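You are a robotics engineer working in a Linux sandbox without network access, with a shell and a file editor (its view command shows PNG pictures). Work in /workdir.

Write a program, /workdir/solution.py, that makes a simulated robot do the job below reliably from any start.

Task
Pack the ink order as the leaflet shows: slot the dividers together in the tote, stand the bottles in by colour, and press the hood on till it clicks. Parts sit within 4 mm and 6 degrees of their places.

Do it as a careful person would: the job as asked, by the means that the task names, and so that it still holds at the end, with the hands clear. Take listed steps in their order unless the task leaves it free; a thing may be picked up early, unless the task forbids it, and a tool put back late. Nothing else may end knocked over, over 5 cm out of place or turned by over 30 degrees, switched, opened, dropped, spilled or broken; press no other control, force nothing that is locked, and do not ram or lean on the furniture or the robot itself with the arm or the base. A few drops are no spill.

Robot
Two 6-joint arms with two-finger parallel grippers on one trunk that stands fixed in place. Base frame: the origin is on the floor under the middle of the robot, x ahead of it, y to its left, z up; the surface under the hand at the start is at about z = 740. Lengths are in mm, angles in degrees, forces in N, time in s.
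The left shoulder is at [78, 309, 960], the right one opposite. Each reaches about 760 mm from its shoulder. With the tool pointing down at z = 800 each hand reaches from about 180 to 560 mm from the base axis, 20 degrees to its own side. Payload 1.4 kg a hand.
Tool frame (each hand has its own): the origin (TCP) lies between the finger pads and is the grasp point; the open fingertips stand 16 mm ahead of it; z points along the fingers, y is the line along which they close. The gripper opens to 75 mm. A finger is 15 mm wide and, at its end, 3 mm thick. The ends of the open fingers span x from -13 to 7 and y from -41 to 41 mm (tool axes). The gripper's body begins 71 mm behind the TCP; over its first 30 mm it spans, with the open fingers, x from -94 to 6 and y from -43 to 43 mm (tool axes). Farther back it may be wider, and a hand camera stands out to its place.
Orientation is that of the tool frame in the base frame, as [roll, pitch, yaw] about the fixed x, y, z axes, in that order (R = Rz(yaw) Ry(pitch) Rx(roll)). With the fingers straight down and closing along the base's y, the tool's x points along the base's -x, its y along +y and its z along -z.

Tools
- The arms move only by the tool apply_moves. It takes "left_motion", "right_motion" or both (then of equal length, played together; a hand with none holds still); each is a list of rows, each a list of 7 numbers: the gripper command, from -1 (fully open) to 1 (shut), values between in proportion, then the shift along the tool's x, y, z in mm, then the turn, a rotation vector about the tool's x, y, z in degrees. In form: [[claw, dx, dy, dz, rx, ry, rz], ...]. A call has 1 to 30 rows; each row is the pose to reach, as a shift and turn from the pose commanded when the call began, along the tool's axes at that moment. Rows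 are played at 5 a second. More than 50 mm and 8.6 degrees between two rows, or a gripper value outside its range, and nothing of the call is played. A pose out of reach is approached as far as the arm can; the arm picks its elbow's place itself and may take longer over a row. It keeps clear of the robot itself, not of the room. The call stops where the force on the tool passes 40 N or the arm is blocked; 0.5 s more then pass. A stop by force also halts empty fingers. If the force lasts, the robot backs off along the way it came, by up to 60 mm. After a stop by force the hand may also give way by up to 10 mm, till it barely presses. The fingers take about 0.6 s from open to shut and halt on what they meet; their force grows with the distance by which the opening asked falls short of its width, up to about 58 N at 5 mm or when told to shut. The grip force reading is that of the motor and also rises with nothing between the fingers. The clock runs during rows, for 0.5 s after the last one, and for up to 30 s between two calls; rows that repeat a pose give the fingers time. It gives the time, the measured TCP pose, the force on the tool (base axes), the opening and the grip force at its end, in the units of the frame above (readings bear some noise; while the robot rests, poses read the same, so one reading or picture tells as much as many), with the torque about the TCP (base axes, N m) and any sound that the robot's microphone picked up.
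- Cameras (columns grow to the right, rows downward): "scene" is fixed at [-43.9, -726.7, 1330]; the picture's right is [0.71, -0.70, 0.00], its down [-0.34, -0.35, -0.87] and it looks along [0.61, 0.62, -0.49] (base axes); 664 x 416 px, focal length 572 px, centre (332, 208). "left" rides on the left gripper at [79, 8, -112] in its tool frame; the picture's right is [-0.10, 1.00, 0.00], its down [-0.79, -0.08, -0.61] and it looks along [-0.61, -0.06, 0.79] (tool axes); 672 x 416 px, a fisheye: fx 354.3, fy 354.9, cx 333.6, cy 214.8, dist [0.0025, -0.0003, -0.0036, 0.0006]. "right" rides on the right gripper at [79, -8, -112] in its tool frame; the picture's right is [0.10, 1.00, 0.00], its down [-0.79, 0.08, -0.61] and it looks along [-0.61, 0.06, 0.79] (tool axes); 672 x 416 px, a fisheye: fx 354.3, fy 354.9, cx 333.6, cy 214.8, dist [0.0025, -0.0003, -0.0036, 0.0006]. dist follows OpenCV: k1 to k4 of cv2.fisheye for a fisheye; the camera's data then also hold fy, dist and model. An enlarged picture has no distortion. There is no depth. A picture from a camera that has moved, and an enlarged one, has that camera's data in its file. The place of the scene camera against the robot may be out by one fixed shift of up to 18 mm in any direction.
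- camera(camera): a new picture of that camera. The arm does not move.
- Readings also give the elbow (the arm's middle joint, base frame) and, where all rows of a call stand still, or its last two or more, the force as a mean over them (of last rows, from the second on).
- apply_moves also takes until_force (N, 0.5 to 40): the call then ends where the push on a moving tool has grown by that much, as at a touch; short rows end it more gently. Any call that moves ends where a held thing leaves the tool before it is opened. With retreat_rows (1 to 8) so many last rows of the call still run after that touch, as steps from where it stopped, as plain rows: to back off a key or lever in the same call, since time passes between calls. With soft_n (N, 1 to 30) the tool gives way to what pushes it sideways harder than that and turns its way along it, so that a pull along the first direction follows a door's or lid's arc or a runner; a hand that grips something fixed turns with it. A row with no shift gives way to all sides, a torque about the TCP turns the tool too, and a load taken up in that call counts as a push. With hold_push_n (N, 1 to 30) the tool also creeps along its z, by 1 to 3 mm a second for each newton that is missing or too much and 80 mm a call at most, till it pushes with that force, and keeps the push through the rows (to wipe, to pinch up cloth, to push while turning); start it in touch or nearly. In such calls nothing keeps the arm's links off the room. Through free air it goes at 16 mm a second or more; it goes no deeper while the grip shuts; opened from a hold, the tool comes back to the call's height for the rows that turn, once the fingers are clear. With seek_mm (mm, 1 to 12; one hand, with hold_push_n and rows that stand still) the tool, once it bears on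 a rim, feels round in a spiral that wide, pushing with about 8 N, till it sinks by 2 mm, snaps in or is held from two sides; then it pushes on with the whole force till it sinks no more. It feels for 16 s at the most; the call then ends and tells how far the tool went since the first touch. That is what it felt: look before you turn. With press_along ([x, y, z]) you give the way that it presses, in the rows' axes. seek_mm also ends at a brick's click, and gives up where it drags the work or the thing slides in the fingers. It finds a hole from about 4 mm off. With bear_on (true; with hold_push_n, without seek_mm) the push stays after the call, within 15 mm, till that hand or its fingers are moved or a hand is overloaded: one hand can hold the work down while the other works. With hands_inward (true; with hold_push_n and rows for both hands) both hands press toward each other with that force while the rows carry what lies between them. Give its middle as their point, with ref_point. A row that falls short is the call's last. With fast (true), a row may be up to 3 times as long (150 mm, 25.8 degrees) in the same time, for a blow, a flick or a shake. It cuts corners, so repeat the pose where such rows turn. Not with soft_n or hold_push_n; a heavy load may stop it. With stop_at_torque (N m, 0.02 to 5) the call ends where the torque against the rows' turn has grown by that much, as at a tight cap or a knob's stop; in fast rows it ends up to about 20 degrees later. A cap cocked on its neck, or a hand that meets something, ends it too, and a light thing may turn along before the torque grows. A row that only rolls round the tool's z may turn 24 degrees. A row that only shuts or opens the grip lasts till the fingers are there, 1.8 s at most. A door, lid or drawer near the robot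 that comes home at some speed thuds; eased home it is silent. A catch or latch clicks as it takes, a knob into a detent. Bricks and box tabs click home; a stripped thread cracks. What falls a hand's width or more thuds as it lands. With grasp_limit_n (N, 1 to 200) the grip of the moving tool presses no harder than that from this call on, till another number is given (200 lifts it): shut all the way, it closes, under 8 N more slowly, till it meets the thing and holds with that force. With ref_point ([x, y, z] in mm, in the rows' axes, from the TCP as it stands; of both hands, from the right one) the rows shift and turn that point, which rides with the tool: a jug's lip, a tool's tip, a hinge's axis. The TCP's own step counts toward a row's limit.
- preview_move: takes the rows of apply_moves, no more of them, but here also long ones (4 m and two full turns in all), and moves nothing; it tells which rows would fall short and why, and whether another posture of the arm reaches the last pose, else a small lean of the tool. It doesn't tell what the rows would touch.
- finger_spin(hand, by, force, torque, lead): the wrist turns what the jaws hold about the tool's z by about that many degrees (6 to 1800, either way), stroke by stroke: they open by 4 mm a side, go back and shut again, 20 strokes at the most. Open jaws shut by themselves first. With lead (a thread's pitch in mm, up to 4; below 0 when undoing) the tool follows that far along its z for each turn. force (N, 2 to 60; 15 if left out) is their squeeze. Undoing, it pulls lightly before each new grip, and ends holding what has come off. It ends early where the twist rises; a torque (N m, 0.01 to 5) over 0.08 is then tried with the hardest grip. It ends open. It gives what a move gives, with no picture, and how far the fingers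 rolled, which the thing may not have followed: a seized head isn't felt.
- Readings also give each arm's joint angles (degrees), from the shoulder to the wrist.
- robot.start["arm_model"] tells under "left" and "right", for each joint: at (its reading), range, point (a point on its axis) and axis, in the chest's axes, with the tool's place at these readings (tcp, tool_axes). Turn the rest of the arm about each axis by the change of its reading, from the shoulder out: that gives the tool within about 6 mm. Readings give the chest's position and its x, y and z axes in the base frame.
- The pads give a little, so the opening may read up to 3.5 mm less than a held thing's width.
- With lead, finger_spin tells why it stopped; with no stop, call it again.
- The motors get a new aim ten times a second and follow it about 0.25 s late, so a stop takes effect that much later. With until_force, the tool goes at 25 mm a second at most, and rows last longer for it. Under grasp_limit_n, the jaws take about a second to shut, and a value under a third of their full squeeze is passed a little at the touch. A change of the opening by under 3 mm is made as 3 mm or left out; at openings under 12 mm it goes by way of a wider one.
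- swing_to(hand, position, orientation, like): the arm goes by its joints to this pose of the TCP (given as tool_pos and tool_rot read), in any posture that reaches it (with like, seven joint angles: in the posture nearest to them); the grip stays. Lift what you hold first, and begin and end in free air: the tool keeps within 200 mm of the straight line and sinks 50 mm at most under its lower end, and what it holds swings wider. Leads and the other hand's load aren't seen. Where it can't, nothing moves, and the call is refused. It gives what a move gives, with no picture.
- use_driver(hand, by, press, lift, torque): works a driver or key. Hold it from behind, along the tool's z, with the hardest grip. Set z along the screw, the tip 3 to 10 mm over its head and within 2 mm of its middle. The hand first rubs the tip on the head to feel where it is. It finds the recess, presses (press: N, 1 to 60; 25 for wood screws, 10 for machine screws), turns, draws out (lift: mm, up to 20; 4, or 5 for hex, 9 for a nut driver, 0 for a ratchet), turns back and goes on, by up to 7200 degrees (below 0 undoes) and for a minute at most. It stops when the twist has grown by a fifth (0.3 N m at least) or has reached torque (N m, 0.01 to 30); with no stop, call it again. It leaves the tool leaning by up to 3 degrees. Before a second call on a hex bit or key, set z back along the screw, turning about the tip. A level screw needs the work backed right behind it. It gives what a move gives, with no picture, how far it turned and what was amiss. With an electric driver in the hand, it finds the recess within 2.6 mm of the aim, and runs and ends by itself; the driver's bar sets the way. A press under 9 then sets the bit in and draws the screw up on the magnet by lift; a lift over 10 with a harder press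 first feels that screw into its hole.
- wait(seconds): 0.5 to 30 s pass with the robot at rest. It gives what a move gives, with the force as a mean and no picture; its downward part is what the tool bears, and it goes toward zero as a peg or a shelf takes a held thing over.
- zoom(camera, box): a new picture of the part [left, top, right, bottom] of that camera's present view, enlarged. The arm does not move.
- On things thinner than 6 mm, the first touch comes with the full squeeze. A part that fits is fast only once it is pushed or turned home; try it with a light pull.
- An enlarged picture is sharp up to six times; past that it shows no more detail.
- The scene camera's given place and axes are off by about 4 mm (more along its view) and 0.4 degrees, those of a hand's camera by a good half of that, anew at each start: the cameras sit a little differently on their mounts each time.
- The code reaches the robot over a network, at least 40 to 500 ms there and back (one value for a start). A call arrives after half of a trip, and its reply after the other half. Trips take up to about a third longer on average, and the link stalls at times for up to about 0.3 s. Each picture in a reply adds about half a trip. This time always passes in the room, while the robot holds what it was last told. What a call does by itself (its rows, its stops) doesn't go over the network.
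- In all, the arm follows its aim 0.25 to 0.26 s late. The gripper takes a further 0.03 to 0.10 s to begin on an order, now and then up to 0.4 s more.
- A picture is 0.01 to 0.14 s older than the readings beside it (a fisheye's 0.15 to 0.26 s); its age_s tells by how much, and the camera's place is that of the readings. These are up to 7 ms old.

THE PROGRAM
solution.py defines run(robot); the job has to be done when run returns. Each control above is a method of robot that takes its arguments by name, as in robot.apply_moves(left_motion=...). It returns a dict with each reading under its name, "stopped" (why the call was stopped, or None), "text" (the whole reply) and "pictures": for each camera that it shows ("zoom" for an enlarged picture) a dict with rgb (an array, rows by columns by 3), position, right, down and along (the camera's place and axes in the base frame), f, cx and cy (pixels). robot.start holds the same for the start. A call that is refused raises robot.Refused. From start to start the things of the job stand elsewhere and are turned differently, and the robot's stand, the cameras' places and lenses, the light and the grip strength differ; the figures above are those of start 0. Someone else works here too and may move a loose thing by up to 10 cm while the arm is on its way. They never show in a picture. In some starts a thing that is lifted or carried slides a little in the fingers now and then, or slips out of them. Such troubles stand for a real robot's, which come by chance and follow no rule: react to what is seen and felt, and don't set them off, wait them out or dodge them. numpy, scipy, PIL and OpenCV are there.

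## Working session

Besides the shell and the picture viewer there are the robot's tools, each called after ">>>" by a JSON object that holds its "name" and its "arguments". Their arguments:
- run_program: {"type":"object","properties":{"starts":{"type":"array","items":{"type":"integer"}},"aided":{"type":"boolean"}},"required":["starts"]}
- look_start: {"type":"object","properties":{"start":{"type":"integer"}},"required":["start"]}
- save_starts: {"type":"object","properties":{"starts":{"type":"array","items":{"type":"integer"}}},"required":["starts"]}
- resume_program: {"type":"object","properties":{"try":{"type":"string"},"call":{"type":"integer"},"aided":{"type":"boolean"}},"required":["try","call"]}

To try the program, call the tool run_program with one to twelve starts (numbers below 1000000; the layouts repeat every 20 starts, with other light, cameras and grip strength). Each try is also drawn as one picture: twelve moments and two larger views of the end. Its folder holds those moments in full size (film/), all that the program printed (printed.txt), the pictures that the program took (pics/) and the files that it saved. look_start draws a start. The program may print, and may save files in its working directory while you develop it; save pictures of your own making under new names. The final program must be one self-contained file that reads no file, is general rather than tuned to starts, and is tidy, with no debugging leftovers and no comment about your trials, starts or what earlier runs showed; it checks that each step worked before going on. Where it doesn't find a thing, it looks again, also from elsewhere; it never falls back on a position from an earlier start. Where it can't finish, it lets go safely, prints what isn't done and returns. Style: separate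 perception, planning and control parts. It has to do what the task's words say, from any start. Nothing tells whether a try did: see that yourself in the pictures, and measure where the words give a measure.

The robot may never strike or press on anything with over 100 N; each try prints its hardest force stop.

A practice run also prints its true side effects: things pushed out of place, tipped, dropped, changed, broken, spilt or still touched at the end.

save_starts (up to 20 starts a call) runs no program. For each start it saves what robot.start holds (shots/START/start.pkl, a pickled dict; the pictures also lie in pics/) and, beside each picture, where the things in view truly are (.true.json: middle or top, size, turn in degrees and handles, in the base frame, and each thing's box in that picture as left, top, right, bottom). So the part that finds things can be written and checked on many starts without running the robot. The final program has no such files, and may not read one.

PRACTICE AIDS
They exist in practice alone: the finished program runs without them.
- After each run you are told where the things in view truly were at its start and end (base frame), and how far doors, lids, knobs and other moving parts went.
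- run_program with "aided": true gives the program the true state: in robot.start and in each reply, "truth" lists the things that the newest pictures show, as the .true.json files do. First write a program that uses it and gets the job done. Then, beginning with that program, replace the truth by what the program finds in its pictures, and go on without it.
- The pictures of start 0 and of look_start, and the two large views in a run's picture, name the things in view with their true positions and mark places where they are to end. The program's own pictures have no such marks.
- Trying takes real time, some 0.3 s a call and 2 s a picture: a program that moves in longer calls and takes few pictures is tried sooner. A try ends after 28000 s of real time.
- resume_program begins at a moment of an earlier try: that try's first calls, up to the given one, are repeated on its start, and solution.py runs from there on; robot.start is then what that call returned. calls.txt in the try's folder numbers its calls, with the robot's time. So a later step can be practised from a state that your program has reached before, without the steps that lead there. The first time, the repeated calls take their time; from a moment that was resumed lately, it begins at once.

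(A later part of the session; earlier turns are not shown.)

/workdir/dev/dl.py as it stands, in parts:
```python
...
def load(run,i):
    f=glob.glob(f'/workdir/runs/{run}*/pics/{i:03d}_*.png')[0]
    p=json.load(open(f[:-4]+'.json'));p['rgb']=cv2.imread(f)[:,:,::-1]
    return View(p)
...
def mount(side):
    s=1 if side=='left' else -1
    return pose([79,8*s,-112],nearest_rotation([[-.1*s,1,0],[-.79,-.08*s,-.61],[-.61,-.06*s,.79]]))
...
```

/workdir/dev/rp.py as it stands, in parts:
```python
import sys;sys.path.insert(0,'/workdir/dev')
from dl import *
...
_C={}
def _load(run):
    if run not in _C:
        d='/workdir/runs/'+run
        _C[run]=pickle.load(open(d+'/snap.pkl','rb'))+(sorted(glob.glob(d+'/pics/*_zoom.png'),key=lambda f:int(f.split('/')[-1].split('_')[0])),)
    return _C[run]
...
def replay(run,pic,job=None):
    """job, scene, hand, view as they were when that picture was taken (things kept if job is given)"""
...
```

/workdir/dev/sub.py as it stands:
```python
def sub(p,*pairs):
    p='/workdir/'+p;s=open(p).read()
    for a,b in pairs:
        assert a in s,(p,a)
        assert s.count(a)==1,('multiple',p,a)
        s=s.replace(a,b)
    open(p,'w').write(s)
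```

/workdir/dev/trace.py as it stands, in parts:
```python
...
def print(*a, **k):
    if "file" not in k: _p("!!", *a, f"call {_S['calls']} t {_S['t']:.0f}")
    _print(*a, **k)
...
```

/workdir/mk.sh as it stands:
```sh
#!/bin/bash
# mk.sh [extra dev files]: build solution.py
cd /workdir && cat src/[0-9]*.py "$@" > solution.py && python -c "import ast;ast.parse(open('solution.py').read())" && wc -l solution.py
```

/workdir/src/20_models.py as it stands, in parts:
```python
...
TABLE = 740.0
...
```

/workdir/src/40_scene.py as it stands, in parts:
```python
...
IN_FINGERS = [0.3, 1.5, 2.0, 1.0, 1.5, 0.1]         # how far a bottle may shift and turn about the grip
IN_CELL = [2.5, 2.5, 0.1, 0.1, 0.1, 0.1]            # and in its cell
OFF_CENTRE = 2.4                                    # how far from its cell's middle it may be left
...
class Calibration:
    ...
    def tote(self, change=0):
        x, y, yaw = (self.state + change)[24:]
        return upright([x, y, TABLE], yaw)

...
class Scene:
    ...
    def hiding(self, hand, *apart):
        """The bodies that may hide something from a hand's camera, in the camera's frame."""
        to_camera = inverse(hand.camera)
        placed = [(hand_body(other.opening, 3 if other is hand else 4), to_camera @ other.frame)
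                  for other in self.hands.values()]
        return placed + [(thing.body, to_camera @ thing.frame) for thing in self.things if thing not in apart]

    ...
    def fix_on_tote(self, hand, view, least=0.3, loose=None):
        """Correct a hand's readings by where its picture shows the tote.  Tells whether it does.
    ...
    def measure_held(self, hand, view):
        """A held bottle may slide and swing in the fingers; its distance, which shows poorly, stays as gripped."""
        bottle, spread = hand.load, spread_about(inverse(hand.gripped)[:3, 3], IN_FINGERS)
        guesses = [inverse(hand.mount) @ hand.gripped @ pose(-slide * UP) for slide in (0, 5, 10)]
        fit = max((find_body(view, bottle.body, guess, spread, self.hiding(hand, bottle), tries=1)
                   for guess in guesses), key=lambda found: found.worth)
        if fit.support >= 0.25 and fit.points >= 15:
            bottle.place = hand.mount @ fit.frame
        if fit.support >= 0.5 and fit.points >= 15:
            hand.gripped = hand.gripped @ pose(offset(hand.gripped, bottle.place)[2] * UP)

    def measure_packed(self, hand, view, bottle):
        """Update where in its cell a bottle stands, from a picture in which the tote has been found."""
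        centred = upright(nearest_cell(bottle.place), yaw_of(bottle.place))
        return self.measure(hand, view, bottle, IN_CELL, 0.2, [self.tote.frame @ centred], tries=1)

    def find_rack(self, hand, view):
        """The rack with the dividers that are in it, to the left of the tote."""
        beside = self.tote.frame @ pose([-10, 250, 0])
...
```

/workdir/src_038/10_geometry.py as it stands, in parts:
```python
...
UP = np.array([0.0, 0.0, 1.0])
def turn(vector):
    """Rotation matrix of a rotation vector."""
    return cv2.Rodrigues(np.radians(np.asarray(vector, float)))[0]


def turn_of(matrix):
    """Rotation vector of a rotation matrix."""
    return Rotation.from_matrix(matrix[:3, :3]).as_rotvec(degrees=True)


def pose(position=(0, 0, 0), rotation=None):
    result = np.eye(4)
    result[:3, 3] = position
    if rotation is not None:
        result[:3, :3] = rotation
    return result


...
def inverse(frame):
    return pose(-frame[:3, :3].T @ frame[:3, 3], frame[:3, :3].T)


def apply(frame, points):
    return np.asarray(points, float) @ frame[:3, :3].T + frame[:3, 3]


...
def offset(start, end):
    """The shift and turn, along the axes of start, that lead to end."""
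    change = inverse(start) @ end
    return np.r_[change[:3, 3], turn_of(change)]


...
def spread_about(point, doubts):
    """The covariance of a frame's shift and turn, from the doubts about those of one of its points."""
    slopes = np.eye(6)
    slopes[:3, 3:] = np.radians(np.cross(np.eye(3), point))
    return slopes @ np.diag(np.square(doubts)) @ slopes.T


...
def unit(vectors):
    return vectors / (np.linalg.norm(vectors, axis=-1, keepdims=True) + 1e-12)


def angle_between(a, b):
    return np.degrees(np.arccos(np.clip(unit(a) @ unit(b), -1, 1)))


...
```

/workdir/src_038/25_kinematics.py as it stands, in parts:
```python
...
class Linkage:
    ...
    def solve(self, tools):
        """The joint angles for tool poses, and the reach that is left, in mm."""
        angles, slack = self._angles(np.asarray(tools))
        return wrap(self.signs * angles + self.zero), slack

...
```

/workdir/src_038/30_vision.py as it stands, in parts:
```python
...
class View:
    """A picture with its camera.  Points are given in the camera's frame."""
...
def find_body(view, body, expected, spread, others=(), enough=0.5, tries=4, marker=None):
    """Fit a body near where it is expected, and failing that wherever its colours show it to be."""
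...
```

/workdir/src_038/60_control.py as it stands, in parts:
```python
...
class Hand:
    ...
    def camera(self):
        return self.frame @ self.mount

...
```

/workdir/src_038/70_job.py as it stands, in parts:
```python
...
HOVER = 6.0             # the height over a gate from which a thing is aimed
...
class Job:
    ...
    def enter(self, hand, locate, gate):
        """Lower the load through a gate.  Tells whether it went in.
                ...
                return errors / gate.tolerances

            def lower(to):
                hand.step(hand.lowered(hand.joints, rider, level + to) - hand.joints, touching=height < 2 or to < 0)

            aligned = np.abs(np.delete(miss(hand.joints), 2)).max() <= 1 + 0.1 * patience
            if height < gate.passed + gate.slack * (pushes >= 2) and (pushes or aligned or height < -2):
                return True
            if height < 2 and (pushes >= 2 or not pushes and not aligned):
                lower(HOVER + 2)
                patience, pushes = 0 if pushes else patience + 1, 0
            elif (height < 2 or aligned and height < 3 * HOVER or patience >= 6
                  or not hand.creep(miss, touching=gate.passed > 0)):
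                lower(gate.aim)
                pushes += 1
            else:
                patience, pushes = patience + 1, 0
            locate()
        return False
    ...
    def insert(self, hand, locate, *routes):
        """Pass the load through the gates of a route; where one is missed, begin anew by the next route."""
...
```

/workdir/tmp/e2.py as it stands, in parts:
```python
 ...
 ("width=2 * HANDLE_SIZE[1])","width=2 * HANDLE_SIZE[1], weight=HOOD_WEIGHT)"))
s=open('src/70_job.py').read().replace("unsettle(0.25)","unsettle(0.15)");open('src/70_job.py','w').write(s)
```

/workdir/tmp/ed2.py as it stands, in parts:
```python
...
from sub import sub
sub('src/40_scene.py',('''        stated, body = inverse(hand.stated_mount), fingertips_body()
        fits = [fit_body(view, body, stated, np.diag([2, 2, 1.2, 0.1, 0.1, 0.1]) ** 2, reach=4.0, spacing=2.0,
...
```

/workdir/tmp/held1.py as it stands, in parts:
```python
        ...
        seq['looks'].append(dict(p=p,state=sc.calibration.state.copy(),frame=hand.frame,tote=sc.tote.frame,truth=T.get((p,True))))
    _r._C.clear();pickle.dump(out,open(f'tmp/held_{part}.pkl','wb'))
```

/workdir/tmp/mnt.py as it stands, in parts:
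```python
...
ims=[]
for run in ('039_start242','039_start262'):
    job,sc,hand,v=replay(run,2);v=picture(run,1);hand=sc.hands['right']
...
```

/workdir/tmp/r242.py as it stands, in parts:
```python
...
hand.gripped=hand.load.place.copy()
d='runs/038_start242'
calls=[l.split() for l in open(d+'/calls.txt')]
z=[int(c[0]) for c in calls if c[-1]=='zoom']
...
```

```bash
cd /workdir && export OMP_NUM_THREADS=1 && cat > tmp/held2.py <<'E'
import sys;sys.path.insert(0,'/workdir/dev')
from rp import *
import rp as _r
part=int(sys.argv[1]);SEQ=pickle.load(open(f'tmp/held_{part}.pkl','rb'))
def variant(sc,hand,view,keep):
    bottle,spread=hand.load,spread_about(inverse(hand.gripped)[:3,3],IN_FINGERS)
    fit=max((find_body(view,bottle.body,inverse(hand.mount)@hand.gripped@pose(-s*UP),spread,sc.hiding(hand,bottle),tries=1) for s in (0,5,10)),key=lambda f:f.worth)
    if fit.support>=.25 and fit.points>=15: bottle.place=hand.mount@fit.frame
    if fit.support>=.5 and fit.points>=15:
        if keep and fit.points>=100:
            d=offset(hand.gripped,bottle.place);sw=turn_of(bottle.place@inverse(hand.gripped))[1]
            hand.gripped=pose(rotation=turn([0,sw,0]))@hand.gripped@pose(d[2]*UP)
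        else: hand.gripped=hand.gripped@pose(offset(hand.gripped,bottle.place)[2]*UP)
    return fit
out=[];last=None
for q in SEQ:
    if q['run']!=last: _r._C.clear();last=q['run']
    G=[q['g'].copy(),q['g'].copy()];PL=[q['g'].copy(),q['g'].copy()]
    for n,L in enumerate(q['looks']):
        job,sc,hand,v=replay(q['run'],L['p']);sc.calibration.state=L['state'];row=[]
        for k in (0,1):
            hand.gripped=G[k];hand.load.place=PL[k];f=variant(sc,hand,v,k);G[k]=hand.gripped;PL[k]=hand.load.place
            row.append((hand.load.frame,f.support,f.points))
        out.append(dict(run=q['run'],p=L['p'],n=n,last=n==len(q['looks'])-1,row=row,g=q['g'],frame=L['frame'],tote=L['tote'],truth=L['truth'],colour=q['colour']))
pickle.dump(out,open(f'tmp/held2_{part}.pkl','wb'))
E
time (python tmp/held2.py 0 & python tmp/held2.py 1; wait)
cat > tmp/held3.py <<'E'
import sys;sys.path.insert(0,'/workdir/dev')
from dl import *
O=pickle.load(open('tmp/held2_0.pkl','rb'))+pickle.load(open('tmp/held2_1.pkl','rb'));R=[]
# true tote position per run: mean of the dividers
TT={}
for o in O:
    D=[t['centre'][:2] for t in o['truth'] or [] if 'divider' in t['name']]
    if len(D)==5: TT.setdefault(o['run'],[]).append(np.mean(D,0))
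for o in O:
    bs=[t for t in o['truth'] or [] if 'bottle' in t['name']]
    if not bs: continue
    sh=np.r_[np.mean(TT[o['run']],0)-o['tote'][:2,3],0]
    c=[apply(r[0],[0,0,51])+sh for r in o['row']];t=min(bs,key=lambda t:np.linalg.norm(t['centre']-c[0]))
    if np.linalg.norm(t['centre']-c[0])>8: continue
    out=unit(o['frame'][:3,2]*[1,1,0]);A=np.array([out,np.cross(UP,out),UP])
    R.append([o['row'][0][0][2,3]-TABLE,o['row'][0][2],*(A@(c[0]-t['centre'])),*(A@(c[1]-t['centre'])),t['tilt'],*[angle_between(r[0][:3,2],UP) for r in o['row']],o['n'],np.abs(o['row'][0][0]-o['row'][1][0]).max()>1e-6])
R=np.array(R)
for name,s in (('high',R[:,0]>60),('cell, first placing',(R[:,0]<30)&(R[:,-1]>0)),('cell, correction',(R[:,0]<30)&(R[:,-1]==0))):
    S=R[s];print(name,len(S),'\n  now  est-true',S[:,2:5].mean(0),S[:,2:5].std(0),'\n  keep est-true',S[:,5:8].mean(0),S[:,5:8].std(0),'\n  tilt true/now/keep',S[:,8:11].mean(0),'rms err',np.sqrt(np.mean((S[:,9:11]-S[:,8:9])**2,0)))
E
python tmp/held3.py
```

```text
high 367 
  now  est-true [0.11 0.1  0.39] [1.26 0.69 0.93] 
  keep est-true [0.15 0.09 0.36] [1.27 0.69 0.92] 
  tilt true/now/keep [2.5  1.62 1.62] rms err [1.45 1.45]
cell, first placing 396 
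  now  est-true [-0.23 -0.04  0.04] [1.4  0.78 0.92] 
  keep est-true [ 0.25 -0.05 -0.04] [1.27 0.76 0.92] 
  tilt true/now/keep [1.41 0.98 0.78] rms err [0.88 1.07]
cell, correction 301 
  now  est-true [-0.09 -0.02 -0.63] [1.05 0.92 1.06] 
  keep est-true [-0.09 -0.02 -0.63] [1.05 0.92 1.06] 
  tilt true/now/keep [0.73 0.71 0.71] rms err [0.61 0.61]
real	3m51.633s
user	7m34.690s
sys	0m1.180s
```

```bash
cd /workdir && export OMP_NUM_THREADS=1 && cat > tmp/ed3.py <<'E'
import sys;sys.path.insert(0,'/workdir/dev')
from sub import sub
sub('src/40_scene.py',('''        """A held bottle may slide and swing in the fingers; its distance, which shows poorly, stays as gripped."""
        bottle, spread = hand.load, spread_about(inverse(hand.gripped)[:3, 3], IN_FINGERS)
        guesses = [inverse(hand.mount) @ hand.gripped @ pose(-slide * UP) for slide in (0, 5, 10)]
        fit = max((find_body(view, bottle.body, guess, spread, self.hiding(hand, bottle), tries=1)
                   for guess in guesses), key=lambda found: found.worth)
''','''        """A held bottle may slide and swing in the fingers; its distance, which shows poorly, stays as gripped.

        A wide swing can be told only where the whole bottle shows.
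        """
        bottle, others = hand.load, self.hiding(hand, hand.load)

        def fit_about(gripped):
            spread = spread_about(inverse(gripped)[:3, 3], IN_FINGERS)
            return max((find_body(view, bottle.body, inverse(hand.mount) @ gripped @ pose(-slide * UP), spread, others,
                                  tries=1) for slide in (0, 5, 10)), key=lambda found: found.worth)

        fit = fit_about(hand.gripped)
        for gripped in [pose(rotation=turn([0, swing, 0])) @ hand.gripped for swing in SWINGS if fit.points >= WHOLE]:
            swung = fit_about(gripped)
            if swung.points >= WHOLE and swung.support > max(1.12 * fit.support, 0.45):
                fit, hand.gripped = swung, gripped
'''),('''IN_CELL = ''','''SWINGS = (-4.5, 4.5, -9, 9)                         # and how far it may swing there when it is knocked
WHOLE = 100                                         # the edge points of a held bottle that nothing hides
IN_CELL = '''))
E
python tmp/ed3.py && sed -n 5,14p src/40_scene.py && cat > tmp/pushes.py <<'E'
import re,glob,collections
# consecutive shoulder-only downward steps within one enter()
H=collections.Counter()
for f in glob.glob('runs/03[4679]_start*/log.txt'):
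    n=0;m=0;key=None
    for l in open(f):
        g=re.match(r'  gate(\[[^\]]*\]) land',l)
        if g: key=g.group(1)
        g=re.match(r'   step want\[([^\]]*)\]',l)
        if g:
            w=[float(x) for x in g.group(1).split()]
            n=n+1 if w[1]>0 and all(abs(x)<1e-9 for i,x in enumerate(w) if i!=1) else 0
            m=max(m,n)
        if l.startswith('  enter'): H[key if key=='[0 0 0]' else 'other',l.split()[1],m]+=1;n=m=0
        if l.startswith('=='): n=m=0
for k in sorted(H): print(k,H[k])
E
python tmp/pushes.py
```

```text
# =============================================================================

PLAY = np.array([1.5, 1.5, 1.0, 0.5, 0.5, 0.5])     # how far a fit of the tote's contents may mislead
IN_FINGERS = [0.3, 1.5, 2.0, 1.0, 1.5, 0.1]         # how far a bottle may shift and turn about the grip
SWINGS = (-4.5, 4.5, -9, 9)                         # and how far it may swing there when it is knocked
WHOLE = 100                                         # the edge points of a held bottle that nothing hides
IN_CELL = [2.5, 2.5, 0.1, 0.1, 0.1, 0.1]            # and in its cell
OFF_CENTRE = 2.4                                    # how far from its cell's middle it may be left


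('[0 0 0]', 'True', 0) 81
('[0 0 0]', 'True', 1) 844
('[0 0 0]', 'True', 2) 61
('[0 0 0]', 'True', 3) 1
('other', 'True', 1) 83
('other', 'True', 2) 12
```

```bash
cd /workdir && export OMP_NUM_THREADS=1 && cat > tmp/ed4.py <<'E'
import sys;sys.path.insert(0,'/workdir/dev')
from sub import sub
sub('src/40_scene.py',('''SWINGS = (-4.5, 4.5, -9, 9)                         # and how far it may swing there when it is knocked
WHOLE = 100                                         # the edge points of a held bottle that nothing hides
''',''),('''it may be left
''','''it may be left
SWINGS = (-4.5, 4.5, -9, 9)                         # how far a knock may swing it in the fingers
WHOLE = 100                                         # the edge points of a held bottle that nothing hides
'''))
sub('src/70_job.py',('''            if height < 2 and (pushes >= 2 or not pushes and not aligned):
                lower(HOVER + 2)
''','''            if pushes >= 4:     # it rests on something that was not foreseen
                return False
            if height < 2 and (pushes >= 2 or not pushes and not aligned):
                lower(HOVER + 2)
'''))
E
python tmp/ed4.py && cat > tmp/r242b.py <<'E'
import sys;sys.path.insert(0,'/workdir/dev')
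from rp import *
np.set_printoptions(precision=1,suppress=True,linewidth=200)
job,sc,hand,view=replay('039_start242',95)
hand.gripped=hand.load.place.copy()
d='runs/038_start242'
calls=[l.split() for l in open(d+'/calls.txt')]
z=[int(c[0]) for c in calls if c[-1]=='zoom']
files=sorted(glob.glob(d+'/pics/*_zoom.png'),key=lambda f:int(f.split('/')[-1].split('_')[0]))
g0=hand.gripped.copy()
for c,f in zip(z,files):
    if not 209<=c<=235: continue
    p=json.load(open(f[:-4]+'.json'));p['rgb']=cv2.imread(f)[:,:,::-1];v=View(p)
    hand.read=v.camera@inverse(hand.stated_mount);hand.joints=hand.linkage.solve(hand.read)[0]
    ok=sc.fix_on_tote(hand,v);t=time.time();sc.measure_held(hand,v)
    print(c,'in tote',(inverse(sc.tote.frame)@hand.load.frame)[:3,3],'vs grip',offset(g0,hand.load.place),'%.1fs'%(time.time()-t))
E
python tmp/r242b.py; grep -n "fingertips_body" -r src dev | head
```

```text
209 in tote [  6.1  33.4 129.2] vs grip [ 9.3  0.2  3.4  0.5 -5.4  0. ] 1.3s
211 in tote [ 4.2 32.5 88.8] vs grip [ 8.9  0.2  3.6  0.6 -5.1  0. ] 1.3s
213 in tote [ 5.7 34.  88.2] vs grip [ 9.   0.2  3.6  0.5 -5.2  0. ] 1.2s
215 in tote [ 4.6 31.6 86.9] vs grip [ 8.4  0.1  3.9  0.4 -4.9  0. ] 1.2s
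217 in tote [ 6.2 32.3 87.6] vs grip [ 8.4 -0.   3.9  0.  -5.   0. ] 1.2s
219 in tote [ 8.4 34.7 85.4] vs grip [ 9.   0.1  3.5  0.4 -5.2  0. ] 1.3s
221 in tote [ 5.5 34.5 87.4] vs grip [ 8.8  0.2  3.6  0.5 -5.1  0. ] 1.3s
223 in tote [ 5.5 32.4 85.7] vs grip [ 8.5  0.1  3.8  0.3 -4.9  0. ] 1.2s
225 in tote [ 6.1 33.9 85.1] vs grip [ 9.1  0.2  3.5  0.6 -5.2  0. ] 1.3s
227 in tote [ 7.8 35.2 85.1] vs grip [ 9.1  0.2  3.4  0.6 -5.2  0. ] 1.3s
229 in tote [11.6 37.4 85.2] vs grip [ 9.   0.3  3.6  0.7 -5.2  0. ] 1.3s
231 in tote [11.9 37.5 85.3] vs grip [ 9.1  0.2  3.5  0.7 -5.3  0. ] 1.3s
233 in tote [14.2 38.4 85.6] vs grip [ 8.4  0.3  4.   0.8 -4.9  0. ] 1.3s
235 in tote [14.8 39.  85.3] vs grip [ 9.1  0.3  3.5  0.7 -5.3  0. ] 1.3s
```

```bash
cd /workdir && ./mk.sh dev/trace.py
```

```text
2527 solution.py
```

>>> {"name": "run_program", "arguments": {"starts": [242,135,216,59,81,150,218,131,113,83,87,84], "aided": true}}

```text
start 242: the program ran to its end; ended at 1454 s after 638 calls; force stops 0; side effects: none; picture: runs/040_start242/film.png
truly, at the start (base frame, mm): short divider middle [525.0, 161.0, 782.0], turned -2.0 degrees; short divider middle [526.0, 199.0, 782.0], turned -2.0 degrees; short divider middle [527.0, 237.0, 782.0], turned -2.0 degrees; long divider middle [528.0, 275.0, 782.0], turned -2.0 degrees; long divider middle [529.0, 313.0, 782.0], turned -2.0 degrees; red ink bottle middle [515.0, -264.0, 791.0], turned -90.0 degrees; blue ink bottle middle [335.0, -121.0, 791.0], turned -94.0 degrees; blue ink bottle middle [341.0, -345.0, 791.0], turned -48.0 degrees; red ink bottle middle [594.0, -191.0, 791.0], turned -17.0 degrees; black ink bottle middle [344.0, -187.0, 791.0], turned -13.0 degrees; black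 ink bottle middle [385.0, -263.0, 791.0], turned 24.0 degrees; black ink bottle middle [420.0, -379.0, 791.0], turned 40.0 degrees; black ink bottle middle [598.0, -260.0, 791.0], turned 83.0 degrees; red ink bottle middle [495.0, -414.0, 791.0], turned 110.0 degrees; blue ink bottle middle [691.0, -286.0, 791.0], turned 92.0 degrees; blue ink bottle middle [508.0, -200.0, 791.0], turned 111.0 degrees
truly, at the end (base frame, mm): short divider middle [533.0, 41.0, 784.0], turned 1.0 degrees; short divider middle [533.0, -9.0, 784.0], turned -1.0 degrees; short divider middle [533.0, -58.0, 784.0], turned 1.0 degrees; long divider middle [559.0, -8.0, 784.0], turned -90.0 degrees; long divider middle [509.0, -8.0, 784.0], turned -90.0 degrees; red ink bottle middle [585.0, 66.0, 799.0], turned -93.0 degrees; blue ink bottle middle [584.0, -34.0, 799.0], turned -125.0 degrees; blue ink bottle middle [485.0, 16.0, 799.0], turned 3.0 degrees; red ink bottle middle [484.0, -83.0, 799.0], turned 98.0 degrees; black ink bottle middle [534.0, 16.0, 799.0], turned 25.0 degrees; black ink bottle middle [534.0, -35.0, 799.0], turned 81.0 degrees; black ink bottle middle [533.0, 67.0, 799.0], turned 88.0 degrees; black ink bottle middle [535.0, -83.0, 799.0], turned 150.0 degrees; red ink bottle middle [486.0, 67.0, 799.0], turned 171.0 degrees; blue ink bottle middle [483.0, -35.0, 799.0], turned 96.0 degrees; blue ink bottle middle [583.0, 14.0, 799.0], turned 130.0 degrees
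Setback with the red bottles: the red bottle slipped out of the fingers.
Setback with the red bottles: the red bottle slipped out of the fingers.
The order is packed.
calls 639 t 1454.1 cpu 348

start 135: the program ran to its end; ended at 1318 s after 604 calls; force stops 0; side effects: none; picture: runs/040_start135/film.png
truly, at the start (base frame, mm): short divider middle [520.0, 152.0, 782.0], turned 1.0 degrees; short divider middle [520.0, 190.0, 782.0], turned 1.0 degrees; short divider middle [519.0, 228.0, 782.0], turned 1.0 degrees; long divider middle [519.0, 266.0, 782.0], turned 1.0 degrees; long divider middle [519.0, 304.0, 782.0], turned 1.0 degrees; red ink bottle middle [512.0, -263.0, 791.0], turned -87.0 degrees; blue ink bottle middle [370.0, -182.0, 791.0], turned -81.0 degrees; blue ink bottle middle [385.0, -426.0, 791.0], turned -78.0 degrees; red ink bottle middle [651.0, -188.0, 791.0], turned -16.0 degrees; black ink bottle middle [361.0, -260.0, 791.0], turned 33.0 degrees; black ink bottle middle [434.0, -263.0, 791.0], turned 2.0 degrees; black ink bottle middle [481.0, -339.0, 791.0], turned 45.0 degrees; black ink bottle middle [600.0, -265.0, 791.0], turned 77.0 degrees; red ink bottle middle [489.0, -445.0, 791.0], turned 65.0 degrees; blue ink bottle middle [695.0, -414.0, 791.0], turned 99.0 degrees; blue ink bottle middle [508.0, -192.0, 791.0], turned 150.0 degrees
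truly, at the end (base frame, mm): short divider middle [534.0, 41.0, 784.0], turned 1.0 degrees; short divider middle [534.0, -9.0, 784.0], turned 1.0 degrees; short divider middle [535.0, -59.0, 784.0], turned 0.0 degrees; long divider middle [510.0, -9.0, 784.0], turned -90.0 degrees; long divider middle [559.0, -9.0, 784.0], turned -90.0 degrees; red ink bottle middle [584.0, -85.0, 799.0], turned -70.0 degrees; blue ink bottle middle [583.0, 15.0, 799.0], turned -71.0 degrees; blue ink bottle middle [486.0, 16.0, 799.0], turned -19.0 degrees; red ink bottle middle [485.0, -84.0, 799.0], turned 49.0 degrees; black ink bottle middle [535.0, 67.0, 799.0], turned 62.0 degrees; black ink bottle middle [535.0, -33.0, 799.0], turned 50.0 degrees; black ink bottle middle [535.0, 16.0, 799.0], turned 111.0 degrees; black ink bottle middle [535.0, -83.0, 799.0], turned 28.0 degrees; red ink bottle middle [583.0, 66.0, 799.0], turned 79.0 degrees; blue ink bottle middle [485.0, -34.0, 799.0], turned 117.0 degrees; blue ink bottle middle [584.0, -34.0, 799.0], turned 166.0 degrees
Setback with the black bottles: the black bottle slipped out of the fingers.
Setback with the hood: the hood slipped out of the fingers.
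The order is packed.
calls 605 t 1317.8 cpu 313

start 216: the program ran to its end; ended at 1044 s after 562 calls; force stops 0; side effects: none; picture: runs/040_start216/film.png
truly, at the start (base frame, mm): short divider middle [532.0, 160.0, 782.0], turned -6.0 degrees; short divider middle [536.0, 198.0, 782.0], turned -6.0 degrees; short divider middle [540.0, 236.0, 782.0], turned -6.0 degrees; long divider middle [544.0, 274.0, 782.0], turned -6.0 degrees; long divider middle [548.0, 311.0, 782.0], turned -6.0 degrees; red ink bottle middle [508.0, -267.0, 791.0], turned -92.0 degrees; blue ink bottle middle [361.0, -132.0, 791.0], turned -55.0 degrees; blue ink bottle middle [360.0, -293.0, 791.0], turned -8.0 degrees; red ink bottle middle [590.0, -190.0, 791.0], turned -21.0 degrees; black ink bottle middle [408.0, -219.0, 791.0], turned -11.0 degrees; black ink bottle middle [515.0, -338.0, 791.0], turned 25.0 degrees; black ink bottle middle [439.0, -338.0, 791.0], turned 74.0 degrees; black ink bottle middle [579.0, -262.0, 791.0], turned 76.0 degrees; red ink bottle middle [500.0, -431.0, 791.0], turned 65.0 degrees; blue ink bottle middle [584.0, -452.0, 791.0], turned 110.0 degrees; blue ink bottle middle [494.0, -199.0, 791.0], turned 140.0 degrees
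truly, at the end (base frame, mm): short divider middle [535.0, 41.0, 784.0], turned 2.0 degrees; short divider middle [534.0, -9.0, 784.0], turned 1.0 degrees; short divider middle [534.0, -59.0, 784.0], turned 0.0 degrees; long divider middle [559.0, -9.0, 784.0], turned -90.0 degrees; long divider middle [510.0, -10.0, 784.0], turned -90.0 degrees; red ink bottle middle [486.0, -83.0, 799.0], turned -140.0 degrees; blue ink bottle middle [584.0, 16.0, 799.0], turned -56.0 degrees; blue ink bottle middle [586.0, -34.0, 799.0], turned 11.0 degrees; red ink bottle middle [583.0, 66.0, 799.0], turned -34.0 degrees; black ink bottle middle [536.0, 16.0, 799.0], turned 35.0 degrees; black ink bottle middle [534.0, -33.0, 799.0], turned 92.0 degrees; black ink bottle middle [535.0, 68.0, 799.0], turned 110.0 degrees; black ink bottle middle [535.0, -83.0, 799.0], turned 118.0 degrees; red ink bottle middle [485.0, 66.0, 799.0], turned 136.0 degrees; blue ink bottle middle [485.0, 16.0, 799.0], turned 170.0 degrees; blue ink bottle middle [485.0, -33.0, 799.0], turned 82.0 degrees
Setback with the blue bottles: the blue bottle slipped out of the fingers.
The order is packed.
calls 563 t 1044.2 cpu 289

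start 59: the program ran to its end; ended at 1124 s after 592 calls; force stops 0; side effects: none; picture: runs/040_start59/film.png
truly, at the start (base frame, mm): short divider middle [531.0, 111.0, 782.0], turned 6.0 degrees; short divider middle [527.0, 149.0, 782.0], turned 6.0 degrees; short divider middle [523.0, 187.0, 782.0], turned 6.0 degrees; long divider middle [519.0, 225.0, 782.0], turned 6.0 degrees; long divider middle [516.0, 263.0, 782.0], turned 6.0 degrees; red ink bottle middle [554.0, -312.0, 791.0], turned -101.0 degrees; blue ink bottle middle [366.0, -166.0, 791.0], turned -57.0 degrees; blue ink bottle middle [466.0, -479.0, 791.0], turned -55.0 degrees; red ink bottle middle [641.0, -236.0, 791.0], turned -30.0 degrees; black ink bottle middle [389.0, -252.0, 791.0], turned -20.0 degrees; black ink bottle middle [457.0, -299.0, 791.0], turned -11.0 degrees; black ink bottle middle [463.0, -402.0, 791.0], turned 49.0 degrees; black ink bottle middle [714.0, -319.0, 791.0], turned 56.0 degrees; red ink bottle middle [567.0, -481.0, 791.0], turned 91.0 degrees; blue ink bottle middle [715.0, -481.0, 791.0], turned 105.0 degrees; blue ink bottle middle [526.0, -244.0, 791.0], turned 167.0 degrees
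truly, at the end (base frame, mm): short divider middle [585.0, -110.0, 784.0], turned 0.0 degrees; short divider middle [584.0, -9.0, 784.0], turned 1.0 degrees; short divider middle [585.0, -59.0, 784.0], turned 1.0 degrees; long divider middle [559.0, -60.0, 784.0], turned -90.0 degrees; long divider middle [609.0, -59.0, 784.0], turned -90.0 degrees; red ink bottle middle [634.0, -136.0, 799.0], turned -104.0 degrees; blue ink bottle middle [535.0, -34.0, 799.0], turned -48.0 degrees; blue ink bottle middle [635.0, -86.0, 799.0], turned -28.0 degrees; red ink bottle middle [536.0, 17.0, 799.0], turned 26.0 degrees; black ink bottle middle [585.0, 16.0, 799.0], turned -1.0 degrees; black ink bottle middle [585.0, -34.0, 799.0], turned 56.0 degrees; black ink bottle middle [586.0, -85.0, 799.0], turned 119.0 degrees; black ink bottle middle [584.0, -135.0, 799.0], turned 95.0 degrees; red ink bottle middle [633.0, 14.0, 799.0], turned 119.0 degrees; blue ink bottle middle [535.0, -85.0, 799.0], turned 139.0 degrees; blue ink bottle middle [637.0, -35.0, 799.0], turned 167.0 degrees
The order is packed.
calls 593 t 1124.2 cpu 320

start 81: the program ran to its end; ended at 1384 s after 728 calls; force stops 0; side effects: none; picture: runs/040_start81/film.png
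truly, at the start (base frame, mm): short divider middle [526.0, 156.0, 782.0], turned 7.0 degrees; short divider middle [522.0, 194.0, 782.0], turned 7.0 degrees; short divider middle [517.0, 232.0, 782.0], turned 7.0 degrees; long divider middle [512.0, 269.0, 782.0], turned 7.0 degrees; long divider middle [507.0, 307.0, 782.0], turned 7.0 degrees; red ink bottle middle [511.0, -264.0, 791.0], turned -87.0 degrees; blue ink bottle middle [328.0, -131.0, 791.0], turned -31.0 degrees; blue ink bottle middle [435.0, -421.0, 791.0], turned -42.0 degrees; red ink bottle middle [613.0, -183.0, 791.0], turned -4.0 degrees; black ink bottle middle [421.0, -195.0, 791.0], turned -31.0 degrees; black ink bottle middle [515.0, -343.0, 791.0], turned 25.0 degrees; black ink bottle middle [380.0, -303.0, 791.0], turned 77.0 degrees; black ink bottle middle [594.0, -266.0, 791.0], turned 82.0 degrees; red ink bottle middle [512.0, -438.0, 791.0], turned 112.0 degrees; blue ink bottle middle [666.0, -398.0, 791.0], turned 96.0 degrees; blue ink bottle middle [521.0, -197.0, 791.0], turned 145.0 degrees
truly, at the end (base frame, mm): short divider middle [535.0, 41.0, 784.0], turned 0.0 degrees; short divider middle [535.0, -8.0, 784.0], turned 1.0 degrees; short divider middle [535.0, -59.0, 784.0], turned 0.0 degrees; long divider middle [510.0, -9.0, 784.0], turned -90.0 degrees; long divider middle [559.0, -8.0, 784.0], turned -90.0 degrees; red ink bottle middle [587.0, -84.0, 799.0], turned -39.0 degrees; blue ink bottle middle [486.0, 16.0, 799.0], turned -18.0 degrees; blue ink bottle middle [485.0, -35.0, 799.0], turned -2.0 degrees; red ink bottle middle [585.0, 65.0, 799.0], turned -6.0 degrees; black ink bottle middle [535.0, -83.0, 799.0], turned 19.0 degrees; black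 ink bottle middle [535.0, -34.0, 799.0], turned 85.0 degrees; black ink bottle middle [534.0, 67.0, 799.0], turned 113.0 degrees; black ink bottle middle [535.0, 17.0, 799.0], turned 142.0 degrees; red ink bottle middle [485.0, 66.0, 799.0], turned 172.0 degrees; blue ink bottle middle [585.0, 18.0, 799.0], turned 136.0 degrees; blue ink bottle middle [587.0, -30.0, 799.0], turned 169.0 degrees
Setback with the red bottles: the red bottle slipped out of the fingers.
The order is packed.
calls 729 t 1384.1 cpu 414

start 150: the program ran to its end; ended at 1437 s after 625 calls; force stops 0; side effects: none; picture: runs/040_start150/film.png
truly, at the start (base frame, mm): short divider middle [520.0, 162.0, 782.0], turned 9.0 degrees; short divider middle [514.0, 200.0, 782.0], turned 9.0 degrees; short divider middle [509.0, 237.0, 782.0], turned 9.0 degrees; long divider middle [503.0, 275.0, 782.0], turned 9.0 degrees; long divider middle [497.0, 312.0, 782.0], turned 9.0 degrees; red ink bottle middle [521.0, -267.0, 791.0], turned -89.0 degrees; blue ink bottle middle [370.0, -162.0, 791.0], turned -79.0 degrees; blue ink bottle middle [363.0, -354.0, 791.0], turned -28.0 degrees; red ink bottle middle [642.0, -196.0, 791.0], turned -13.0 degrees; black ink bottle middle [344.0, -240.0, 791.0], turned -33.0 degrees; black ink bottle middle [518.0, -333.0, 791.0], turned 11.0 degrees; black ink bottle middle [439.0, -325.0, 791.0], turned 73.0 degrees; black ink bottle middle [681.0, -283.0, 791.0], turned 72.0 degrees; red ink bottle middle [493.0, -454.0, 791.0], turned 108.0 degrees; blue ink bottle middle [646.0, -435.0, 791.0], turned 138.0 degrees; blue ink bottle middle [546.0, -182.0, 791.0], turned 139.0 degrees
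truly, at the end (base frame, mm): short divider middle [534.0, 40.0, 784.0], turned 1.0 degrees; short divider middle [534.0, -11.0, 784.0], turned 0.0 degrees; short divider middle [535.0, -60.0, 784.0], turned 0.0 degrees; long divider middle [510.0, -10.0, 784.0], turned -90.0 degrees; long divider middle [559.0, -10.0, 784.0], turned -90.0 degrees; red ink bottle middle [483.0, 65.0, 799.0], turned -50.0 degrees; blue ink bottle middle [583.0, 13.0, 799.0], turned -70.0 degrees; blue ink bottle middle [584.0, -35.0, 799.0], turned -8.0 degrees; red ink bottle middle [485.0, -85.0, 799.0], turned -8.0 degrees; black ink bottle middle [536.0, 16.0, 799.0], turned 24.0 degrees; black ink bottle middle [536.0, -35.0, 799.0], turned 69.0 degrees; black ink bottle middle [534.0, 66.0, 799.0], turned 114.0 degrees; black ink bottle middle [534.0, -86.0, 799.0], turned 99.0 degrees; red ink bottle middle [583.0, 66.0, 799.0], turned 125.0 degrees; blue ink bottle middle [485.0, -35.0, 799.0], turned -154.0 degrees; blue ink bottle middle [485.0, 15.0, 799.0], turned 167.0 degrees
The order is packed.
calls 626 t 1436.9 cpu 374

start 218: the program ran to its end; ended at 1123 s after 599 calls; force stops 0; side effects: none; picture: runs/040_start218/film.png
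truly, at the start (base frame, mm): short divider middle [549.0, 160.0, 782.0], turned 7.0 degrees; short divider middle [544.0, 198.0, 782.0], turned 7.0 degrees; short divider middle [539.0, 235.0, 782.0], turned 7.0 degrees; long divider middle [534.0, 273.0, 782.0], turned 7.0 degrees; long divider middle [530.0, 311.0, 782.0], turned 7.0 degrees; red ink bottle middle [523.0, -260.0, 791.0], turned -98.0 degrees; blue ink bottle middle [423.0, -174.0, 791.0], turned -37.0 degrees; blue ink bottle middle [380.0, -427.0, 791.0], turned -78.0 degrees; red ink bottle middle [632.0, -188.0, 791.0], turned 6.0 degrees; black ink bottle middle [363.0, -268.0, 791.0], turned -30.0 degrees; black ink bottle middle [515.0, -336.0, 791.0], turned 22.0 degrees; black ink bottle middle [405.0, -346.0, 791.0], turned 68.0 degrees; black ink bottle middle [600.0, -259.0, 791.0], turned 66.0 degrees; red ink bottle middle [470.0, -451.0, 791.0], turned 112.0 degrees; blue ink bottle middle [662.0, -438.0, 791.0], turned 96.0 degrees; blue ink bottle middle [502.0, -183.0, 791.0], turned 136.0 degrees
truly, at the end (base frame, mm): short divider middle [534.0, 41.0, 784.0], turned 0.0 degrees; short divider middle [535.0, -10.0, 784.0], turned 0.0 degrees; short divider middle [535.0, -59.0, 784.0], turned 0.0 degrees; long divider middle [510.0, -9.0, 784.0], turned -90.0 degrees; long divider middle [560.0, -9.0, 784.0], turned -90.0 degrees; red ink bottle middle [486.0, -83.0, 799.0], turned -146.0 degrees; blue ink bottle middle [585.0, -34.0, 799.0], turned -18.0 degrees; blue ink bottle middle [585.0, 17.0, 799.0], turned -26.0 degrees; red ink bottle middle [584.0, -85.0, 799.0], turned 16.0 degrees; black ink bottle middle [536.0, 17.0, 799.0], turned 10.0 degrees; black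 ink bottle middle [535.0, -85.0, 799.0], turned 85.0 degrees; black ink bottle middle [534.0, 66.0, 799.0], turned 117.0 degrees; black ink bottle middle [536.0, -35.0, 799.0], turned 121.0 degrees; red ink bottle middle [584.0, 64.0, 799.0], turned 139.0 degrees; blue ink bottle middle [484.0, -35.0, 799.0], turned 161.0 degrees; blue ink bottle middle [486.0, 16.0, 799.0], turned 156.0 degrees
The order is packed.
calls 600 t 1122.8 cpu 342

start 131: the program ran to its end; ended at 1416 s after 610 calls; force stops 0; side effects: none; picture: runs/040_start131/film.png
truly, at the start (base frame, mm): short divider middle [544.0, 114.0, 782.0], turned 4.0 degrees; short divider middle [542.0, 152.0, 782.0], turned 4.0 degrees; short divider middle [539.0, 190.0, 782.0], turned 4.0 degrees; long divider middle [537.0, 228.0, 782.0], turned 4.0 degrees; long divider middle [534.0, 266.0, 782.0], turned 4.0 degrees; red ink bottle middle [515.0, -314.0, 791.0], turned -90.0 degrees; blue ink bottle middle [359.0, -119.0, 791.0], turned -95.0 degrees; blue ink bottle middle [325.0, -336.0, 791.0], turned -73.0 degrees; red ink bottle middle [599.0, -237.0, 791.0], turned -31.0 degrees; black ink bottle middle [332.0, -221.0, 791.0], turned -15.0 degrees; black ink bottle middle [516.0, -380.0, 791.0], turned 28.0 degrees; black ink bottle middle [429.0, -351.0, 791.0], turned 35.0 degrees; black ink bottle middle [607.0, -306.0, 791.0], turned 83.0 degrees; red ink bottle middle [500.0, -504.0, 791.0], turned 104.0 degrees; blue ink bottle middle [625.0, -500.0, 791.0], turned 130.0 degrees; blue ink bottle middle [504.0, -243.0, 791.0], turned 165.0 degrees
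truly, at the end (base frame, mm): short divider middle [534.0, -9.0, 784.0], turned 0.0 degrees; short divider middle [535.0, -59.0, 784.0], turned 0.0 degrees; short divider middle [535.0, -109.0, 784.0], turned 0.0 degrees; long divider middle [510.0, -59.0, 784.0], turned -90.0 degrees; long divider middle [560.0, -59.0, 784.0], turned -90.0 degrees; red ink bottle middle [485.0, -134.0, 799.0], turned -137.0 degrees; blue ink bottle middle [584.0, -85.0, 799.0], turned -114.0 degrees; blue ink bottle middle [484.0, -33.0, 799.0], turned -51.0 degrees; red ink bottle middle [582.0, 15.0, 799.0], turned -47.0 degrees; black ink bottle middle [535.0, 15.0, 799.0], turned 4.0 degrees; black ink bottle middle [534.0, -84.0, 799.0], turned 93.0 degrees; black ink bottle middle [535.0, -134.0, 799.0], turned 90.0 degrees; black ink bottle middle [534.0, -35.0, 799.0], turned 138.0 degrees; red ink bottle middle [586.0, -132.0, 799.0], turned 124.0 degrees; blue ink bottle middle [485.0, -86.0, 799.0], turned -162.0 degrees; blue ink bottle middle [585.0, -35.0, 799.0], turned -175.0 degrees
The order is packed.
calls 611 t 1415.7 cpu 364

start 113: the program ran to its end; ended at 1065 s after 536 calls; force stops 0; side effects: none; picture: runs/040_start113/film.png
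truly, at the start (base frame, mm): short divider middle [546.0, 70.0, 782.0], turned -2.0 degrees; short divider middle [547.0, 108.0, 782.0], turned -2.0 degrees; short divider middle [549.0, 146.0, 782.0], turned -2.0 degrees; long divider middle [550.0, 184.0, 782.0], turned -2.0 degrees; long divider middle [551.0, 222.0, 782.0], turned -2.0 degrees; red ink bottle middle [509.0, -367.0, 791.0], turned -101.0 degrees; blue ink bottle middle [324.0, -192.0, 791.0], turned -30.0 degrees; blue ink bottle middle [444.0, -515.0, 791.0], turned -32.0 degrees; red ink bottle middle [600.0, -281.0, 791.0], turned -7.0 degrees; black ink bottle middle [408.0, -339.0, 791.0], turned -13.0 degrees; black ink bottle middle [515.0, -438.0, 791.0], turned 25.0 degrees; black ink bottle middle [384.0, -425.0, 791.0], turned 32.0 degrees; black ink bottle middle [620.0, -353.0, 791.0], turned 78.0 degrees; red ink bottle middle [515.0, -532.0, 791.0], turned 99.0 degrees; blue ink bottle middle [664.0, -544.0, 791.0], turned 110.0 degrees; blue ink bottle middle [487.0, -296.0, 791.0], turned 160.0 degrees
truly, at the end (base frame, mm): short divider middle [535.0, -160.0, 784.0], turned 1.0 degrees; short divider middle [535.0, -60.0, 784.0], turned 1.0 degrees; short divider middle [536.0, -110.0, 784.0], turned 1.0 degrees; long divider middle [510.0, -110.0, 784.0], turned -90.0 degrees; long divider middle [560.0, -109.0, 784.0], turned -90.0 degrees; red ink bottle middle [484.0, -184.0, 799.0], turned -135.0 degrees; blue ink bottle middle [485.0, -85.0, 799.0], turned -27.0 degrees; blue ink bottle middle [587.0, -85.0, 799.0], turned 19.0 degrees; red ink bottle middle [585.0, -35.0, 799.0], turned -14.0 degrees; black ink bottle middle [536.0, -35.0, 799.0], turned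 26.0 degrees; black ink bottle middle [535.0, -136.0, 799.0], turned 68.0 degrees; black ink bottle middle [534.0, -184.0, 799.0], turned 12.0 degrees; black ink bottle middle [537.0, -84.0, 799.0], turned 147.0 degrees; red ink bottle middle [586.0, -184.0, 799.0], turned -178.0 degrees; blue ink bottle middle [484.0, -136.0, 799.0], turned 148.0 degrees; blue ink bottle middle [588.0, -135.0, 799.0], turned -151.0 degrees
The order is packed.
calls 537 t 1065.2 cpu 291

start 83: the program ran to its end; ended at 1223 s after 600 calls; force stops 0; side effects: none; picture: runs/040_start83/film.png
truly, at the start (base frame, mm): short divider middle [522.0, 120.0, 782.0], turned 3.0 degrees; short divider middle [520.0, 158.0, 782.0], turned 3.0 degrees; short divider middle [518.0, 196.0, 782.0], turned 3.0 degrees; long divider middle [516.0, 234.0, 782.0], turned 3.0 degrees; long divider middle [514.0, 272.0, 782.0], turned 3.0 degrees; red ink bottle middle [504.0, -312.0, 791.0], turned -94.0 degrees; blue ink bottle middle [357.0, -145.0, 791.0], turned -39.0 degrees; blue ink bottle middle [326.0, -376.0, 791.0], turned -45.0 degrees; red ink bottle middle [669.0, -205.0, 791.0], turned 10.0 degrees; black ink bottle middle [376.0, -230.0, 791.0], turned -23.0 degrees; black ink bottle middle [515.0, -393.0, 791.0], turned 18.0 degrees; black ink bottle middle [436.0, -310.0, 791.0], turned 62.0 degrees; black ink bottle middle [652.0, -305.0, 791.0], turned 90.0 degrees; red ink bottle middle [421.0, -420.0, 791.0], turned 76.0 degrees; blue ink bottle middle [562.0, -489.0, 791.0], turned 84.0 degrees; blue ink bottle middle [528.0, -242.0, 791.0], turned 128.0 degrees
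truly, at the end (base frame, mm): short divider middle [534.0, -109.0, 784.0], turned 0.0 degrees; short divider middle [534.0, -8.0, 784.0], turned 1.0 degrees; short divider middle [534.0, -58.0, 784.0], turned 1.0 degrees; long divider middle [509.0, -58.0, 784.0], turned -90.0 degrees; long divider middle [559.0, -58.0, 784.0], turned -90.0 degrees; red ink bottle middle [584.0, -133.0, 799.0], turned -73.0 degrees; blue ink bottle middle [586.0, -33.0, 799.0], turned -37.0 degrees; blue ink bottle middle [485.0, -85.0, 799.0], turned 6.0 degrees; red ink bottle middle [486.0, 18.0, 799.0], turned 64.0 degrees; black ink bottle middle [535.0, -34.0, 799.0], turned 27.0 degrees; black ink bottle middle [534.0, -84.0, 799.0], turned 84.0 degrees; black ink bottle middle [535.0, -134.0, 799.0], turned -110.0 degrees; black ink bottle middle [535.0, 17.0, 799.0], turned 113.0 degrees; red ink bottle middle [585.0, 16.0, 799.0], turned 94.0 degrees; blue ink bottle middle [484.0, -35.0, 799.0], turned 131.0 degrees; blue ink bottle middle [583.0, -85.0, 799.0], turned 177.0 degrees
Setback with the black bottles: the black bottle slipped out of the fingers.
The order is packed.
calls 601 t 1222.8 cpu 336

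start 87: the program ran to its end; ended at 1266 s after 598 calls; force stops 0; side effects: none; picture: runs/040_start87/film.png
truly, at the start (base frame, mm): short divider middle [521.0, 166.0, 782.0], turned -11.0 degrees; short divider middle [528.0, 203.0, 782.0], turned -11.0 degrees; short divider middle [535.0, 240.0, 782.0], turned -11.0 degrees; long divider middle [543.0, 278.0, 782.0], turned -11.0 degrees; long divider middle [550.0, 315.0, 782.0], turned -11.0 degrees; red ink bottle middle [503.0, -264.0, 791.0], turned -96.0 degrees; blue ink bottle middle [394.0, -119.0, 791.0], turned -68.0 degrees; blue ink bottle middle [413.0, -426.0, 791.0], turned -66.0 degrees; red ink bottle middle [673.0, -186.0, 791.0], turned -20.0 degrees; black ink bottle middle [360.0, -194.0, 791.0], turned 18.0 degrees; black ink bottle middle [518.0, -337.0, 791.0], turned 19.0 degrees; black ink bottle middle [328.0, -321.0, 791.0], turned 43.0 degrees; black ink bottle middle [671.0, -275.0, 791.0], turned 60.0 degrees; red ink bottle middle [405.0, -326.0, 791.0], turned 115.0 degrees; blue ink bottle middle [625.0, -456.0, 791.0], turned 83.0 degrees; blue ink bottle middle [506.0, -181.0, 791.0], turned 142.0 degrees
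truly, at the end (base frame, mm): short divider middle [534.0, -9.0, 784.0], turned 0.0 degrees; short divider middle [535.0, -59.0, 784.0], turned 0.0 degrees; short divider middle [534.0, 41.0, 784.0], turned 1.0 degrees; long divider middle [559.0, -9.0, 784.0], turned -90.0 degrees; long divider middle [509.0, -9.0, 784.0], turned -90.0 degrees; red ink bottle middle [583.0, 65.0, 799.0], turned -99.0 degrees; blue ink bottle middle [586.0, -34.0, 799.0], turned -54.0 degrees; blue ink bottle middle [583.0, 16.0, 799.0], turned -17.0 degrees; red ink bottle middle [484.0, -84.0, 799.0], turned -13.0 degrees; black ink bottle middle [535.0, 67.0, 799.0], turned 38.0 degrees; black ink bottle middle [534.0, 15.0, 799.0], turned 72.0 degrees; black ink bottle middle [534.0, -34.0, 799.0], turned 139.0 degrees; black ink bottle middle [535.0, -84.0, 799.0], turned 97.0 degrees; red ink bottle middle [485.0, 66.0, 799.0], turned 177.0 degrees; blue ink bottle middle [485.0, -36.0, 799.0], turned 152.0 degrees; blue ink bottle middle [485.0, 17.0, 799.0], turned 166.0 degrees
The order is packed.
calls 599 t 1266.0 cpu 346

start 84: the program ran to its end; ended at 1400 s after 614 calls; force stops 0; side effects: none; picture: runs/040_start84/film.png
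truly, at the start (base frame, mm): short divider middle [524.0, 104.0, 782.0], turned -2.0 degrees; short divider middle [525.0, 142.0, 782.0], turned -2.0 degrees; short divider middle [527.0, 180.0, 782.0], turned -2.0 degrees; long divider middle [528.0, 218.0, 782.0], turned -2.0 degrees; long divider middle [530.0, 256.0, 782.0], turned -2.0 degrees; red ink bottle middle [526.0, -315.0, 791.0], turned -89.0 degrees; blue ink bottle middle [352.0, -162.0, 791.0], turned -89.0 degrees; blue ink bottle middle [387.0, -488.0, 791.0], turned -44.0 degrees; red ink bottle middle [594.0, -235.0, 791.0], turned -21.0 degrees; black ink bottle middle [404.0, -278.0, 791.0], turned -5.0 degrees; black ink bottle middle [519.0, -389.0, 791.0], turned 23.0 degrees; black ink bottle middle [358.0, -362.0, 791.0], turned 37.0 degrees; black ink bottle middle [594.0, -310.0, 791.0], turned 74.0 degrees; red ink bottle middle [476.0, -472.0, 791.0], turned 111.0 degrees; blue ink bottle middle [715.0, -448.0, 791.0], turned 151.0 degrees; blue ink bottle middle [501.0, -232.0, 791.0], turned 138.0 degrees
truly, at the end (base frame, mm): short divider middle [534.0, -10.0, 784.0], turned 0.0 degrees; short divider middle [534.0, -60.0, 784.0], turned -1.0 degrees; short divider middle [535.0, -109.0, 784.0], turned 0.0 degrees; long divider middle [509.0, -59.0, 784.0], turned -90.0 degrees; long divider middle [560.0, -59.0, 784.0], turned -90.0 degrees; red ink bottle middle [483.0, 15.0, 799.0], turned -54.0 degrees; blue ink bottle middle [584.0, -37.0, 799.0], turned -90.0 degrees; blue ink bottle middle [485.0, -34.0, 799.0], turned 22.0 degrees; red ink bottle middle [585.0, -135.0, 799.0], turned 17.0 degrees; black ink bottle middle [534.0, -135.0, 799.0], turned 2.0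 degrees; black ink bottle middle [535.0, -83.0, 799.0], turned 96.0 degrees; black ink bottle middle [536.0, 16.0, 799.0], turned 84.0 degrees; black ink bottle middle [536.0, -34.0, 799.0], turned 131.0 degrees; red ink bottle middle [486.0, -133.0, 799.0], turned 102.0 degrees; blue ink bottle middle [484.0, -83.0, 799.0], turned -160.0 degrees; blue ink bottle middle [584.0, -84.0, 799.0], turned 140.0 degrees
The order is packed.
calls 615 t 1399.6 cpu 321
```

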